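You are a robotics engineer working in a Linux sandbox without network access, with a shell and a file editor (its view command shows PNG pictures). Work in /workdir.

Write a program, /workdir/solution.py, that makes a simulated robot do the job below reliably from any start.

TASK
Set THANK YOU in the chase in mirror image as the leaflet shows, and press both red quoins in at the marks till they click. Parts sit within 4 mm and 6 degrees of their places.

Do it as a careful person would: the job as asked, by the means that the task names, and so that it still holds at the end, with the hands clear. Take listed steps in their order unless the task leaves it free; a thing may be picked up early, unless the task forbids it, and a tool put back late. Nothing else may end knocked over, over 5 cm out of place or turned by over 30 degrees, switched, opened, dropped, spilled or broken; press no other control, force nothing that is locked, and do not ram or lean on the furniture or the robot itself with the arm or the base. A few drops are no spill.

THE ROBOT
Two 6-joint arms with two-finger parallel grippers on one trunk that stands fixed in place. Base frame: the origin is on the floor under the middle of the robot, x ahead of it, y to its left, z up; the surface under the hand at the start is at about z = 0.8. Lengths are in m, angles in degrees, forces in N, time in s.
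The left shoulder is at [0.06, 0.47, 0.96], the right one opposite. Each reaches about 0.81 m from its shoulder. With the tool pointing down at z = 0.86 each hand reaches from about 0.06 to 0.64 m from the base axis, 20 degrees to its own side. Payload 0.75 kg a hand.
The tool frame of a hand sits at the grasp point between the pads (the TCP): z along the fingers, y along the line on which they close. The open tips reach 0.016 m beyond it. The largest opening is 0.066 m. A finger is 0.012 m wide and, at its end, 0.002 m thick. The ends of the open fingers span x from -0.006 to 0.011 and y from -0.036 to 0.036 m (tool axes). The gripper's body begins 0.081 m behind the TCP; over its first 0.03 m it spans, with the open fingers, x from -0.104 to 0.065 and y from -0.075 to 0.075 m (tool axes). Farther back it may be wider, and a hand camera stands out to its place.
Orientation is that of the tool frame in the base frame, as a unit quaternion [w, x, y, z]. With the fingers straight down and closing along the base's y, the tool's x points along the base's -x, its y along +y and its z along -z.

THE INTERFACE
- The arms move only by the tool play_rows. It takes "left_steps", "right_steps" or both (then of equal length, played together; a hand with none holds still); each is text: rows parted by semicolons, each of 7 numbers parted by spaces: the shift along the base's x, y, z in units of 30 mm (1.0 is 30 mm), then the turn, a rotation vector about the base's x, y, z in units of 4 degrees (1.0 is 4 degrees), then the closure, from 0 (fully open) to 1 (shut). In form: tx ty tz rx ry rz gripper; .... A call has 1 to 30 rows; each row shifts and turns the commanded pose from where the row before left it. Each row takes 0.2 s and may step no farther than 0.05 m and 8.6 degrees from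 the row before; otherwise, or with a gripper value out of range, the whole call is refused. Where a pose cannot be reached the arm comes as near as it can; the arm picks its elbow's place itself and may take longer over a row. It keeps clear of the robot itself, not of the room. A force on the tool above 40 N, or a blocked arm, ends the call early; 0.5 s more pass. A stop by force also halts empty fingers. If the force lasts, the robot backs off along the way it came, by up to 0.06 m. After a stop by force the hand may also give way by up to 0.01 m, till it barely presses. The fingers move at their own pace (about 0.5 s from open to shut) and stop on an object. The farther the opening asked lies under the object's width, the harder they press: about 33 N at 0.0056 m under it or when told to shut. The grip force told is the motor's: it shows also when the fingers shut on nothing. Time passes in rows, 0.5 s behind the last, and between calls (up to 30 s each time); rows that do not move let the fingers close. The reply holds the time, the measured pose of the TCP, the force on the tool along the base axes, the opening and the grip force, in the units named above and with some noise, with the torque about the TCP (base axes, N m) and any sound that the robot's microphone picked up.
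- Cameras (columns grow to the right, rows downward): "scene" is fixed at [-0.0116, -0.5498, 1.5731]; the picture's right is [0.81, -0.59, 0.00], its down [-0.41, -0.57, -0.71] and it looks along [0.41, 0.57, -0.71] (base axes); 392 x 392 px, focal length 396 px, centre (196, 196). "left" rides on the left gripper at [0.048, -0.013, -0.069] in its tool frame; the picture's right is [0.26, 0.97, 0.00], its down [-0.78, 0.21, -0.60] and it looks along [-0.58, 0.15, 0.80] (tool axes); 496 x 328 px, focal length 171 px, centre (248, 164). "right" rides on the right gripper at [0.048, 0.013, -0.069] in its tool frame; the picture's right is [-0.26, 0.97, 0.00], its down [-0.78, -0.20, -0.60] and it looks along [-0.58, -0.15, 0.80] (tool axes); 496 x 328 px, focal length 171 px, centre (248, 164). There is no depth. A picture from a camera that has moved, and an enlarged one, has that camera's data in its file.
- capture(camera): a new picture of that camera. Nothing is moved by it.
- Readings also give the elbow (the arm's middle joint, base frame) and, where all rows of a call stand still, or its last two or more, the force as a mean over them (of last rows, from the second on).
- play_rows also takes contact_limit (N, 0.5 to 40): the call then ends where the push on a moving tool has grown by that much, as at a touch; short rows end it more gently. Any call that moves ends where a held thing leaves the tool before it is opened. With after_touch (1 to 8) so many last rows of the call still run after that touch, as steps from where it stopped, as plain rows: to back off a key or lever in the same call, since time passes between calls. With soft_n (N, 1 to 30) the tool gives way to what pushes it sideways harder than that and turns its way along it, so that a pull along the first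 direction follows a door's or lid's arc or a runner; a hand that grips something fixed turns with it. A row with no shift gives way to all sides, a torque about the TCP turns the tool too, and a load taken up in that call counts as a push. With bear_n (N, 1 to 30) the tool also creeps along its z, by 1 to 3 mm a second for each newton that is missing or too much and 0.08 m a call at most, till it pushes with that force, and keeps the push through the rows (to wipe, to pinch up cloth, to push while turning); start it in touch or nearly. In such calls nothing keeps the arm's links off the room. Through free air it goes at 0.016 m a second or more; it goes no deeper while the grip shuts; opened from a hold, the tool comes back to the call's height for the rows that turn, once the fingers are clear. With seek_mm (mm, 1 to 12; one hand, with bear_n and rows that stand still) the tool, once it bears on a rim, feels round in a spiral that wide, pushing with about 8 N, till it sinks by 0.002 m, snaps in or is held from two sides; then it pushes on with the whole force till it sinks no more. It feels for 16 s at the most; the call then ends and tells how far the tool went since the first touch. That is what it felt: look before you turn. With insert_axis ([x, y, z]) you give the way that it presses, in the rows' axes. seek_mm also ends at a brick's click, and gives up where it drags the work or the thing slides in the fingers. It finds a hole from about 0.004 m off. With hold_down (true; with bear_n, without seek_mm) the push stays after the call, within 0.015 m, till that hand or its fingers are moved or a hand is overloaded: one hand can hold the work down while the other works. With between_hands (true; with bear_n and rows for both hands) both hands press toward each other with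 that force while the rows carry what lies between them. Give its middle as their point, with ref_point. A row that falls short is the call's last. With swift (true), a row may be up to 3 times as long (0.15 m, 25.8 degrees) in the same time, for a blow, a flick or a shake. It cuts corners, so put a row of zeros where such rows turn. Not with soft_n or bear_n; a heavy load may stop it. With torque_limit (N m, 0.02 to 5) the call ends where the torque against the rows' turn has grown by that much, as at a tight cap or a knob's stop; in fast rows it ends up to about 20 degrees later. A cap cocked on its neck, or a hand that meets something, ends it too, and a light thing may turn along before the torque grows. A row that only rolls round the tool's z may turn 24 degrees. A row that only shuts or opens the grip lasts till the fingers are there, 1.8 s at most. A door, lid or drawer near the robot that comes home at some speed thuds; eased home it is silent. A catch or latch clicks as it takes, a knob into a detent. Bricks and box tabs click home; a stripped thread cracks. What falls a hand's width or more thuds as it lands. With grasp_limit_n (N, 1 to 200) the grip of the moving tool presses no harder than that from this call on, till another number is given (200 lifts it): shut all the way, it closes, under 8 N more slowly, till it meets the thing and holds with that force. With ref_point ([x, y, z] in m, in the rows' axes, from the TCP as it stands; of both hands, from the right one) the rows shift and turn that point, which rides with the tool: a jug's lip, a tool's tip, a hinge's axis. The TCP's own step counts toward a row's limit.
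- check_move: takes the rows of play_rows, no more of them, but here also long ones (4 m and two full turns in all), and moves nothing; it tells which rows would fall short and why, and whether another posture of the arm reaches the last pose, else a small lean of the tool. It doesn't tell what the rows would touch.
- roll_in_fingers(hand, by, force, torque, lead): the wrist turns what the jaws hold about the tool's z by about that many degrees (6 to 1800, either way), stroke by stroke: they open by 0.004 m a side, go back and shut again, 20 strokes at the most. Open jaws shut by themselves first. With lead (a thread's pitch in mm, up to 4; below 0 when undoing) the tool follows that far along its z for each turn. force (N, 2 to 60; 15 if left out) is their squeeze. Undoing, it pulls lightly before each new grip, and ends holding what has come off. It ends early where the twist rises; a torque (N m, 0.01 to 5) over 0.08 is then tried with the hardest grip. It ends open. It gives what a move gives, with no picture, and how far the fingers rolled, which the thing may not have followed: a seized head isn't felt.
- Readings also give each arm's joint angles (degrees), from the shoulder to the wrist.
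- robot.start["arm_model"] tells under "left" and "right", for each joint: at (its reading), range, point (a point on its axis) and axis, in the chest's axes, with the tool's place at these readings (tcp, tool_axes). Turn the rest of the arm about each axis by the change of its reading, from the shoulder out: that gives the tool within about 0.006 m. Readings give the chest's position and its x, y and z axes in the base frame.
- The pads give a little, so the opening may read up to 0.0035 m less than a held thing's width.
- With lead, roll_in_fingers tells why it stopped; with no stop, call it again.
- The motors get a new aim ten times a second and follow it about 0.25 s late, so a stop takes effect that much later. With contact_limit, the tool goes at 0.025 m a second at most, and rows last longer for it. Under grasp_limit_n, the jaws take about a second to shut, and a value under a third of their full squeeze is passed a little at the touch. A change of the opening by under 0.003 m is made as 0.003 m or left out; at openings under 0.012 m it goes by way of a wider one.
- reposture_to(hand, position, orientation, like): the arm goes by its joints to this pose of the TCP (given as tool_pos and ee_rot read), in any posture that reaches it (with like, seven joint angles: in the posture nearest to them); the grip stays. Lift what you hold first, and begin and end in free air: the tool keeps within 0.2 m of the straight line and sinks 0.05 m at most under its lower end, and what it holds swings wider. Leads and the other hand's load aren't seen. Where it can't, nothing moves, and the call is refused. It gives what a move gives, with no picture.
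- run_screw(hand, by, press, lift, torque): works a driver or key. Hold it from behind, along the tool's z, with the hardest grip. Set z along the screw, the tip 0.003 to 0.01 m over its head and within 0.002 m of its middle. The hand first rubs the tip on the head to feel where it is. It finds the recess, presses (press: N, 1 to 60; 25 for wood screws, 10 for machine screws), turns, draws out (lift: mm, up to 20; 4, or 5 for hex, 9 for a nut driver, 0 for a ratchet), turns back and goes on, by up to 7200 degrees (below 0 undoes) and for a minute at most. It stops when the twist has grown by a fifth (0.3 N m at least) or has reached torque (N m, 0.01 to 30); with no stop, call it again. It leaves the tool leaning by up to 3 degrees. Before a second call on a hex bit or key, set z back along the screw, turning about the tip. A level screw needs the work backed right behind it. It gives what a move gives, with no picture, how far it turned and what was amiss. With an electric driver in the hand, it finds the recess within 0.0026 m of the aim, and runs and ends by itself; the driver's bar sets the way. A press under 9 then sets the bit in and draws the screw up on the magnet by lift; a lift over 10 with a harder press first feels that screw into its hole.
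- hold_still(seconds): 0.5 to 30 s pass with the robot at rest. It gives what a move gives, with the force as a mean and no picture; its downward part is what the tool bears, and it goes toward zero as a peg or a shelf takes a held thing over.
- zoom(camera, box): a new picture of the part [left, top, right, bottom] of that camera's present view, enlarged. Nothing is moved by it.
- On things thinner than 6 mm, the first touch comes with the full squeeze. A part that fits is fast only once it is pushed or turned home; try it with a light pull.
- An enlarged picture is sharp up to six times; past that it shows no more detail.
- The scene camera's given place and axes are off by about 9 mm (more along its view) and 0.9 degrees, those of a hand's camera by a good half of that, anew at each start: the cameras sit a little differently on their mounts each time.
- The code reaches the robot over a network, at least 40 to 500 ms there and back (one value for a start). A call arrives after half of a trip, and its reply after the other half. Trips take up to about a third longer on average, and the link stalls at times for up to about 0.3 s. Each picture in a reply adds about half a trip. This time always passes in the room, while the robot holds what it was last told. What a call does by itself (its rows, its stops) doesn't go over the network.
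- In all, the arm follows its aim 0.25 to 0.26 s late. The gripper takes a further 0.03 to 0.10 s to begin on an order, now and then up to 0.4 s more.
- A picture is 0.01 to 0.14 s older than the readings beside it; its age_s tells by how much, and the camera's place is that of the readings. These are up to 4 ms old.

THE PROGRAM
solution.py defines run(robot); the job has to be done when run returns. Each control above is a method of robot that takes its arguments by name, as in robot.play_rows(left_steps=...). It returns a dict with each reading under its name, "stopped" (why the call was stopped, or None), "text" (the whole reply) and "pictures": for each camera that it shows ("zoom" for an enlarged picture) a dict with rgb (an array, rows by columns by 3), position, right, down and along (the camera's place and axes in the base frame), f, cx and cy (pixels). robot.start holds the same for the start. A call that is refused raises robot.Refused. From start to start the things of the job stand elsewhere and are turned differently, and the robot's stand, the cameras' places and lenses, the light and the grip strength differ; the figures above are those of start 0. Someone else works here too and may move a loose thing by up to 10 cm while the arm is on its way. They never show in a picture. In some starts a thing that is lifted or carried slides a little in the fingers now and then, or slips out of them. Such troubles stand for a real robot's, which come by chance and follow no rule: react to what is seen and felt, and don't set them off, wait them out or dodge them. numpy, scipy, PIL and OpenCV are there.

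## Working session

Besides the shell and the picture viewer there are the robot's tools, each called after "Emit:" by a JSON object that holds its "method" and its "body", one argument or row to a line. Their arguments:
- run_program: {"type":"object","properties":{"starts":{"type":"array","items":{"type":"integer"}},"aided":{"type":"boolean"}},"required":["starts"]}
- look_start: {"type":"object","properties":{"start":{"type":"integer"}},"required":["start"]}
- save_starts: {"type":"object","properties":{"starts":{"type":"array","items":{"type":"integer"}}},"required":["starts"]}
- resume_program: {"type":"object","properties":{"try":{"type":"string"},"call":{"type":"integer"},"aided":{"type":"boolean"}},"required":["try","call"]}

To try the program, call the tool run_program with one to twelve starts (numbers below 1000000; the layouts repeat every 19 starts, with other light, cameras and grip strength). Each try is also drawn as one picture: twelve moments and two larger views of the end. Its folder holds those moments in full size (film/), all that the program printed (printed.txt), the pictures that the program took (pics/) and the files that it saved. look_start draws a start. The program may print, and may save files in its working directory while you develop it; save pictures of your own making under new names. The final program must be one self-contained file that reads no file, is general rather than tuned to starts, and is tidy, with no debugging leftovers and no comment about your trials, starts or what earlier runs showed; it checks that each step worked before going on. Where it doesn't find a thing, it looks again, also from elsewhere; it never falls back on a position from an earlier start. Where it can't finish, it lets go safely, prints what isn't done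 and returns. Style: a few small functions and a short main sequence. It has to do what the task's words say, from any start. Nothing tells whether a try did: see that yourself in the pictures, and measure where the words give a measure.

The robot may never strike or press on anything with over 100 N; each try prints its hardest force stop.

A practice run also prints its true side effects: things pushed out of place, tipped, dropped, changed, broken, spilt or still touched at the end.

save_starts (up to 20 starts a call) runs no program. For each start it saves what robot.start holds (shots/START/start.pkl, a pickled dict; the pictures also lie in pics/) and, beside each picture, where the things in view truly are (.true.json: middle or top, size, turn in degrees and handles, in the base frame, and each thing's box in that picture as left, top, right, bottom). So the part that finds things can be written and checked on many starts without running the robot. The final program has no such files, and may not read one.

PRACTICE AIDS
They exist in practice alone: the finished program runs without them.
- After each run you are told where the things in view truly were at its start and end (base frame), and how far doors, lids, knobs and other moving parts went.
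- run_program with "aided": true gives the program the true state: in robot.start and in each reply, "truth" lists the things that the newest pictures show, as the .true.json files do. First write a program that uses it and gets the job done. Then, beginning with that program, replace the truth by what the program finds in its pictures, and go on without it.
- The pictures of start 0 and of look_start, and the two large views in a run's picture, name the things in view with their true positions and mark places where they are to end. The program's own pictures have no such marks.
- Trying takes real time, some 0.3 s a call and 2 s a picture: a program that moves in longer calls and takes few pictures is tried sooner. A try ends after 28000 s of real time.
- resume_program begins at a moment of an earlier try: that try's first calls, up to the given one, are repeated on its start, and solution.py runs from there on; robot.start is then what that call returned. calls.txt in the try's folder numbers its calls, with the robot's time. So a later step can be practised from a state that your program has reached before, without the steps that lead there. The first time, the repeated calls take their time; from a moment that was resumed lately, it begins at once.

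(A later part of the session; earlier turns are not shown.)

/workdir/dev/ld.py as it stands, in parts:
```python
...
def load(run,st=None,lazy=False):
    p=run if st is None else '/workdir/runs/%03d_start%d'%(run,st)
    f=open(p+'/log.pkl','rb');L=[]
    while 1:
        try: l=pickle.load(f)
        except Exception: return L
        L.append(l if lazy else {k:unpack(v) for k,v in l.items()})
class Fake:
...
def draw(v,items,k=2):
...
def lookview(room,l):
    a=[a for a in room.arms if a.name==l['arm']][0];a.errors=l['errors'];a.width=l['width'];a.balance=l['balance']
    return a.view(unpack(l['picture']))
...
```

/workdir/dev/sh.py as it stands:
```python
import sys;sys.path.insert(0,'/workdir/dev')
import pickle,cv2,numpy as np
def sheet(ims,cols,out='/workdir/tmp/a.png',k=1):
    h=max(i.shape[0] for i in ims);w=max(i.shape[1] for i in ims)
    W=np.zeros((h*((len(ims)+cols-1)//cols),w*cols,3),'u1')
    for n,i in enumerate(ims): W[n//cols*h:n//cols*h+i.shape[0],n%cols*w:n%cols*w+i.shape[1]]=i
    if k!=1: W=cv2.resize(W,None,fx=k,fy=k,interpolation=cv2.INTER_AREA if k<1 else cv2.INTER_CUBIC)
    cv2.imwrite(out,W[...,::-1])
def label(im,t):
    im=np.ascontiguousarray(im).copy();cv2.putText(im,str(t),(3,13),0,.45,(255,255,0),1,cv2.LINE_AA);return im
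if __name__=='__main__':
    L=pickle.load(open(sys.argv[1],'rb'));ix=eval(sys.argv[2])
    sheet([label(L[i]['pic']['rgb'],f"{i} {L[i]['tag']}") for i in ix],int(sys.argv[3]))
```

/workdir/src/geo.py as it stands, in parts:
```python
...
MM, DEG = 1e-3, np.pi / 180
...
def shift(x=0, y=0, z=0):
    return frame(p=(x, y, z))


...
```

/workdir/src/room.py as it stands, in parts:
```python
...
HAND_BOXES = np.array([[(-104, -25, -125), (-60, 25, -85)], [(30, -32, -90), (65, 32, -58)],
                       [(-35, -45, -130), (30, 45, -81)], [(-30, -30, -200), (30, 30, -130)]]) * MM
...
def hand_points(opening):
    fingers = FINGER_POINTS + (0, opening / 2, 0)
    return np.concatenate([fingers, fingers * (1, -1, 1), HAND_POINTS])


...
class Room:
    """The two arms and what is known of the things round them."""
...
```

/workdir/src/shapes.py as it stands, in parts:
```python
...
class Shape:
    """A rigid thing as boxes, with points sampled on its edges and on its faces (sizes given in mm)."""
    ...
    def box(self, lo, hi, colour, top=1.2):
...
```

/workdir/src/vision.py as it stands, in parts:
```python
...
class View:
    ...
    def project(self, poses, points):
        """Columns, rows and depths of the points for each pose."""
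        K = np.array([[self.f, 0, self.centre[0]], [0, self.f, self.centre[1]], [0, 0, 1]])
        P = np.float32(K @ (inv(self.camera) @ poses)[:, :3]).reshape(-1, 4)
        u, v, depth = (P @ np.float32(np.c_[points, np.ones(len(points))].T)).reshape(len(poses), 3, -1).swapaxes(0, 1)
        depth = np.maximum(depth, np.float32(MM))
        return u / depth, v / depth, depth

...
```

Emit:
{"method": "run_program", "body": {
  "starts": [2]
}}

```text
start 2: the program ran to its end; ended at 29 s after 16 calls; force stops 0; side effects: none; picture: runs/016_start2/film.png
truly, at the start (base frame, m): printing chase middle [0.411, 0.066, 0.809], turned -90.0 degrees; letter t block middle [0.386, 0.275, 0.82], turned 92.0 degrees; letter h block middle [0.361, 0.519, 0.82], turned 20.0 degrees; letter a block middle [0.546, 0.522, 0.815], turned 15.0 degrees; letter n block middle [0.375, 0.214, 0.82], turned 6.0 degrees; letter k block middle [0.438, 0.448, 0.82], turned 6.0 degrees; heart block middle [0.42, 0.527, 0.818], turned 4.0 degrees; letter y block middle [0.315, 0.196, 0.816], turned -18.0 degrees; letter o block middle [0.544, 0.402, 0.817], turned 130.0 degrees; letter u block middle [0.503, 0.467, 0.82], turned 71.0 degrees; heart block middle [0.437, 0.222, 0.82], turned -145.0 degrees; long side stick middle [0.43, -0.112, 0.817], turned -3.0 degrees; long side stick middle [0.419, -0.312, 0.817], turned -3.0 degrees; diamond border middle [0.426, -0.192, 0.82], turned -3.0 degrees; diamond border middle [0.415, -0.392, 0.82], turned -3.0 degrees; pale spacer stick middle [0.328, -0.148, 0.817], turned 86.0 degrees
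truly, at the end (base frame, m): printing chase middle [0.411, 0.066, 0.809], turned -90.0 degrees; letter t block middle [0.386, 0.275, 0.82], turned 92.0 degrees; letter h block middle [0.361, 0.519, 0.82], turned 20.0 degrees; letter a block middle [0.546, 0.522, 0.815], turned 15.0 degrees; letter n block middle [0.375, 0.214, 0.82], turned 6.0 degrees; letter k block middle [0.438, 0.448, 0.82], turned 6.0 degrees; heart block middle [0.42, 0.527, 0.818], turned 4.0 degrees; letter y block middle [0.315, 0.196, 0.816], turned -18.0 degrees; letter o block middle [0.544, 0.402, 0.817], turned 130.0 degrees; letter u block middle [0.503, 0.467, 0.82], turned 71.0 degrees; heart block middle [0.437, 0.222, 0.82], turned -145.0 degrees; long side stick middle [0.43, -0.112, 0.817], turned -3.0 degrees; long side stick middle [0.419, -0.312, 0.817], turned -3.0 degrees; diamond border middle [0.426, -0.192, 0.82], turned -3.0 degrees; diamond border middle [0.415, -0.392, 0.82], turned -3.0 degrees; pale spacer stick middle [0.328, -0.148, 0.817], turned 86.0 degrees
1.462794150110614 [ 39.5331  24.7769 120.8321 133.1397  86.3664  11.0937]
```

```bash
cd /workdir; cat > tmp/v.py <<'E'
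import sys;sys.path.insert(0,'dev')
from ld import *
L=load(16,2);room=Room(Fake(L[0]));ims=[]
for a,b in zip(L,L[1:]):
    if b['tag']=='hand':
        v=lookview(room,a);s=Shape(4)
        for lo,hi in HAND_BOXES/MM: s.box(lo,hi,'iron')
        v.rgb=np.uint8(255*(v.rgb/255)**.55)
        ims.append(draw(v,[(s,b['pose'])],1))
sheet(ims,3);print(ims[0].shape)
E
python3 tmp/v.py
```

```text
(328, 496, 3)
```

View /workdir/tmp/a.png

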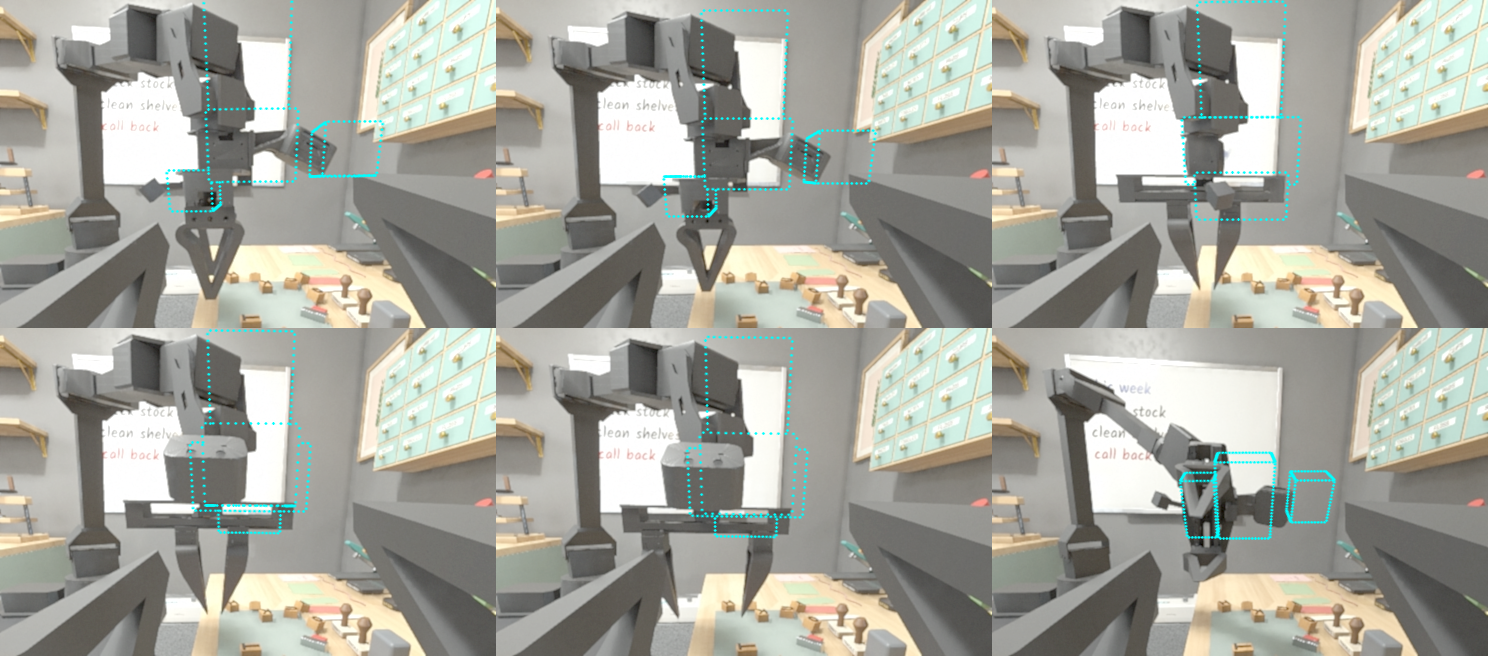

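```bash
cd /workdir; cat > tmp/v.py <<'E'
import sys;sys.path.insert(0,'dev')
from ld import *
L=load(16,2);room=Room(Fake(L[0]));ims=[]
B=[[(-104,-23,-132),(-52,23,-86)],[(38,-23,-82),(62,23,-58)],[(-17,-74,-84),(17,74,-58)],[(-22,-30,-125),(22,30,-84)],[(-26,-30,-215),(26,30,-125)]]
n=0
for a,b in zip(L,L[1:]):
    if b['tag']=='hand':
        v=lookview(room,a);s=Shape(4);n+=1
        if n not in(2,3,5,6): continue
        for lo,hi in B: s.box(lo,hi,'iron')
        v.rgb=np.uint8(255*(v.rgb/255)**.55)
        M=shift(-.031,0.0,.002)@b['pose']
        im=draw(v,[(s,M)],2)
        u,w,_=v.project(M[None],hand_points(b['width'])[:120])
        for p in np.c_[u[0],w[0]]: cv2.circle(im,tuple(int(a) for a in p*2),1,(255,0,0),-1)
        ims.append(im[:,180:800])
sheet(ims,2)
E
python3 tmp/v.py
```

```text
(no output)
```

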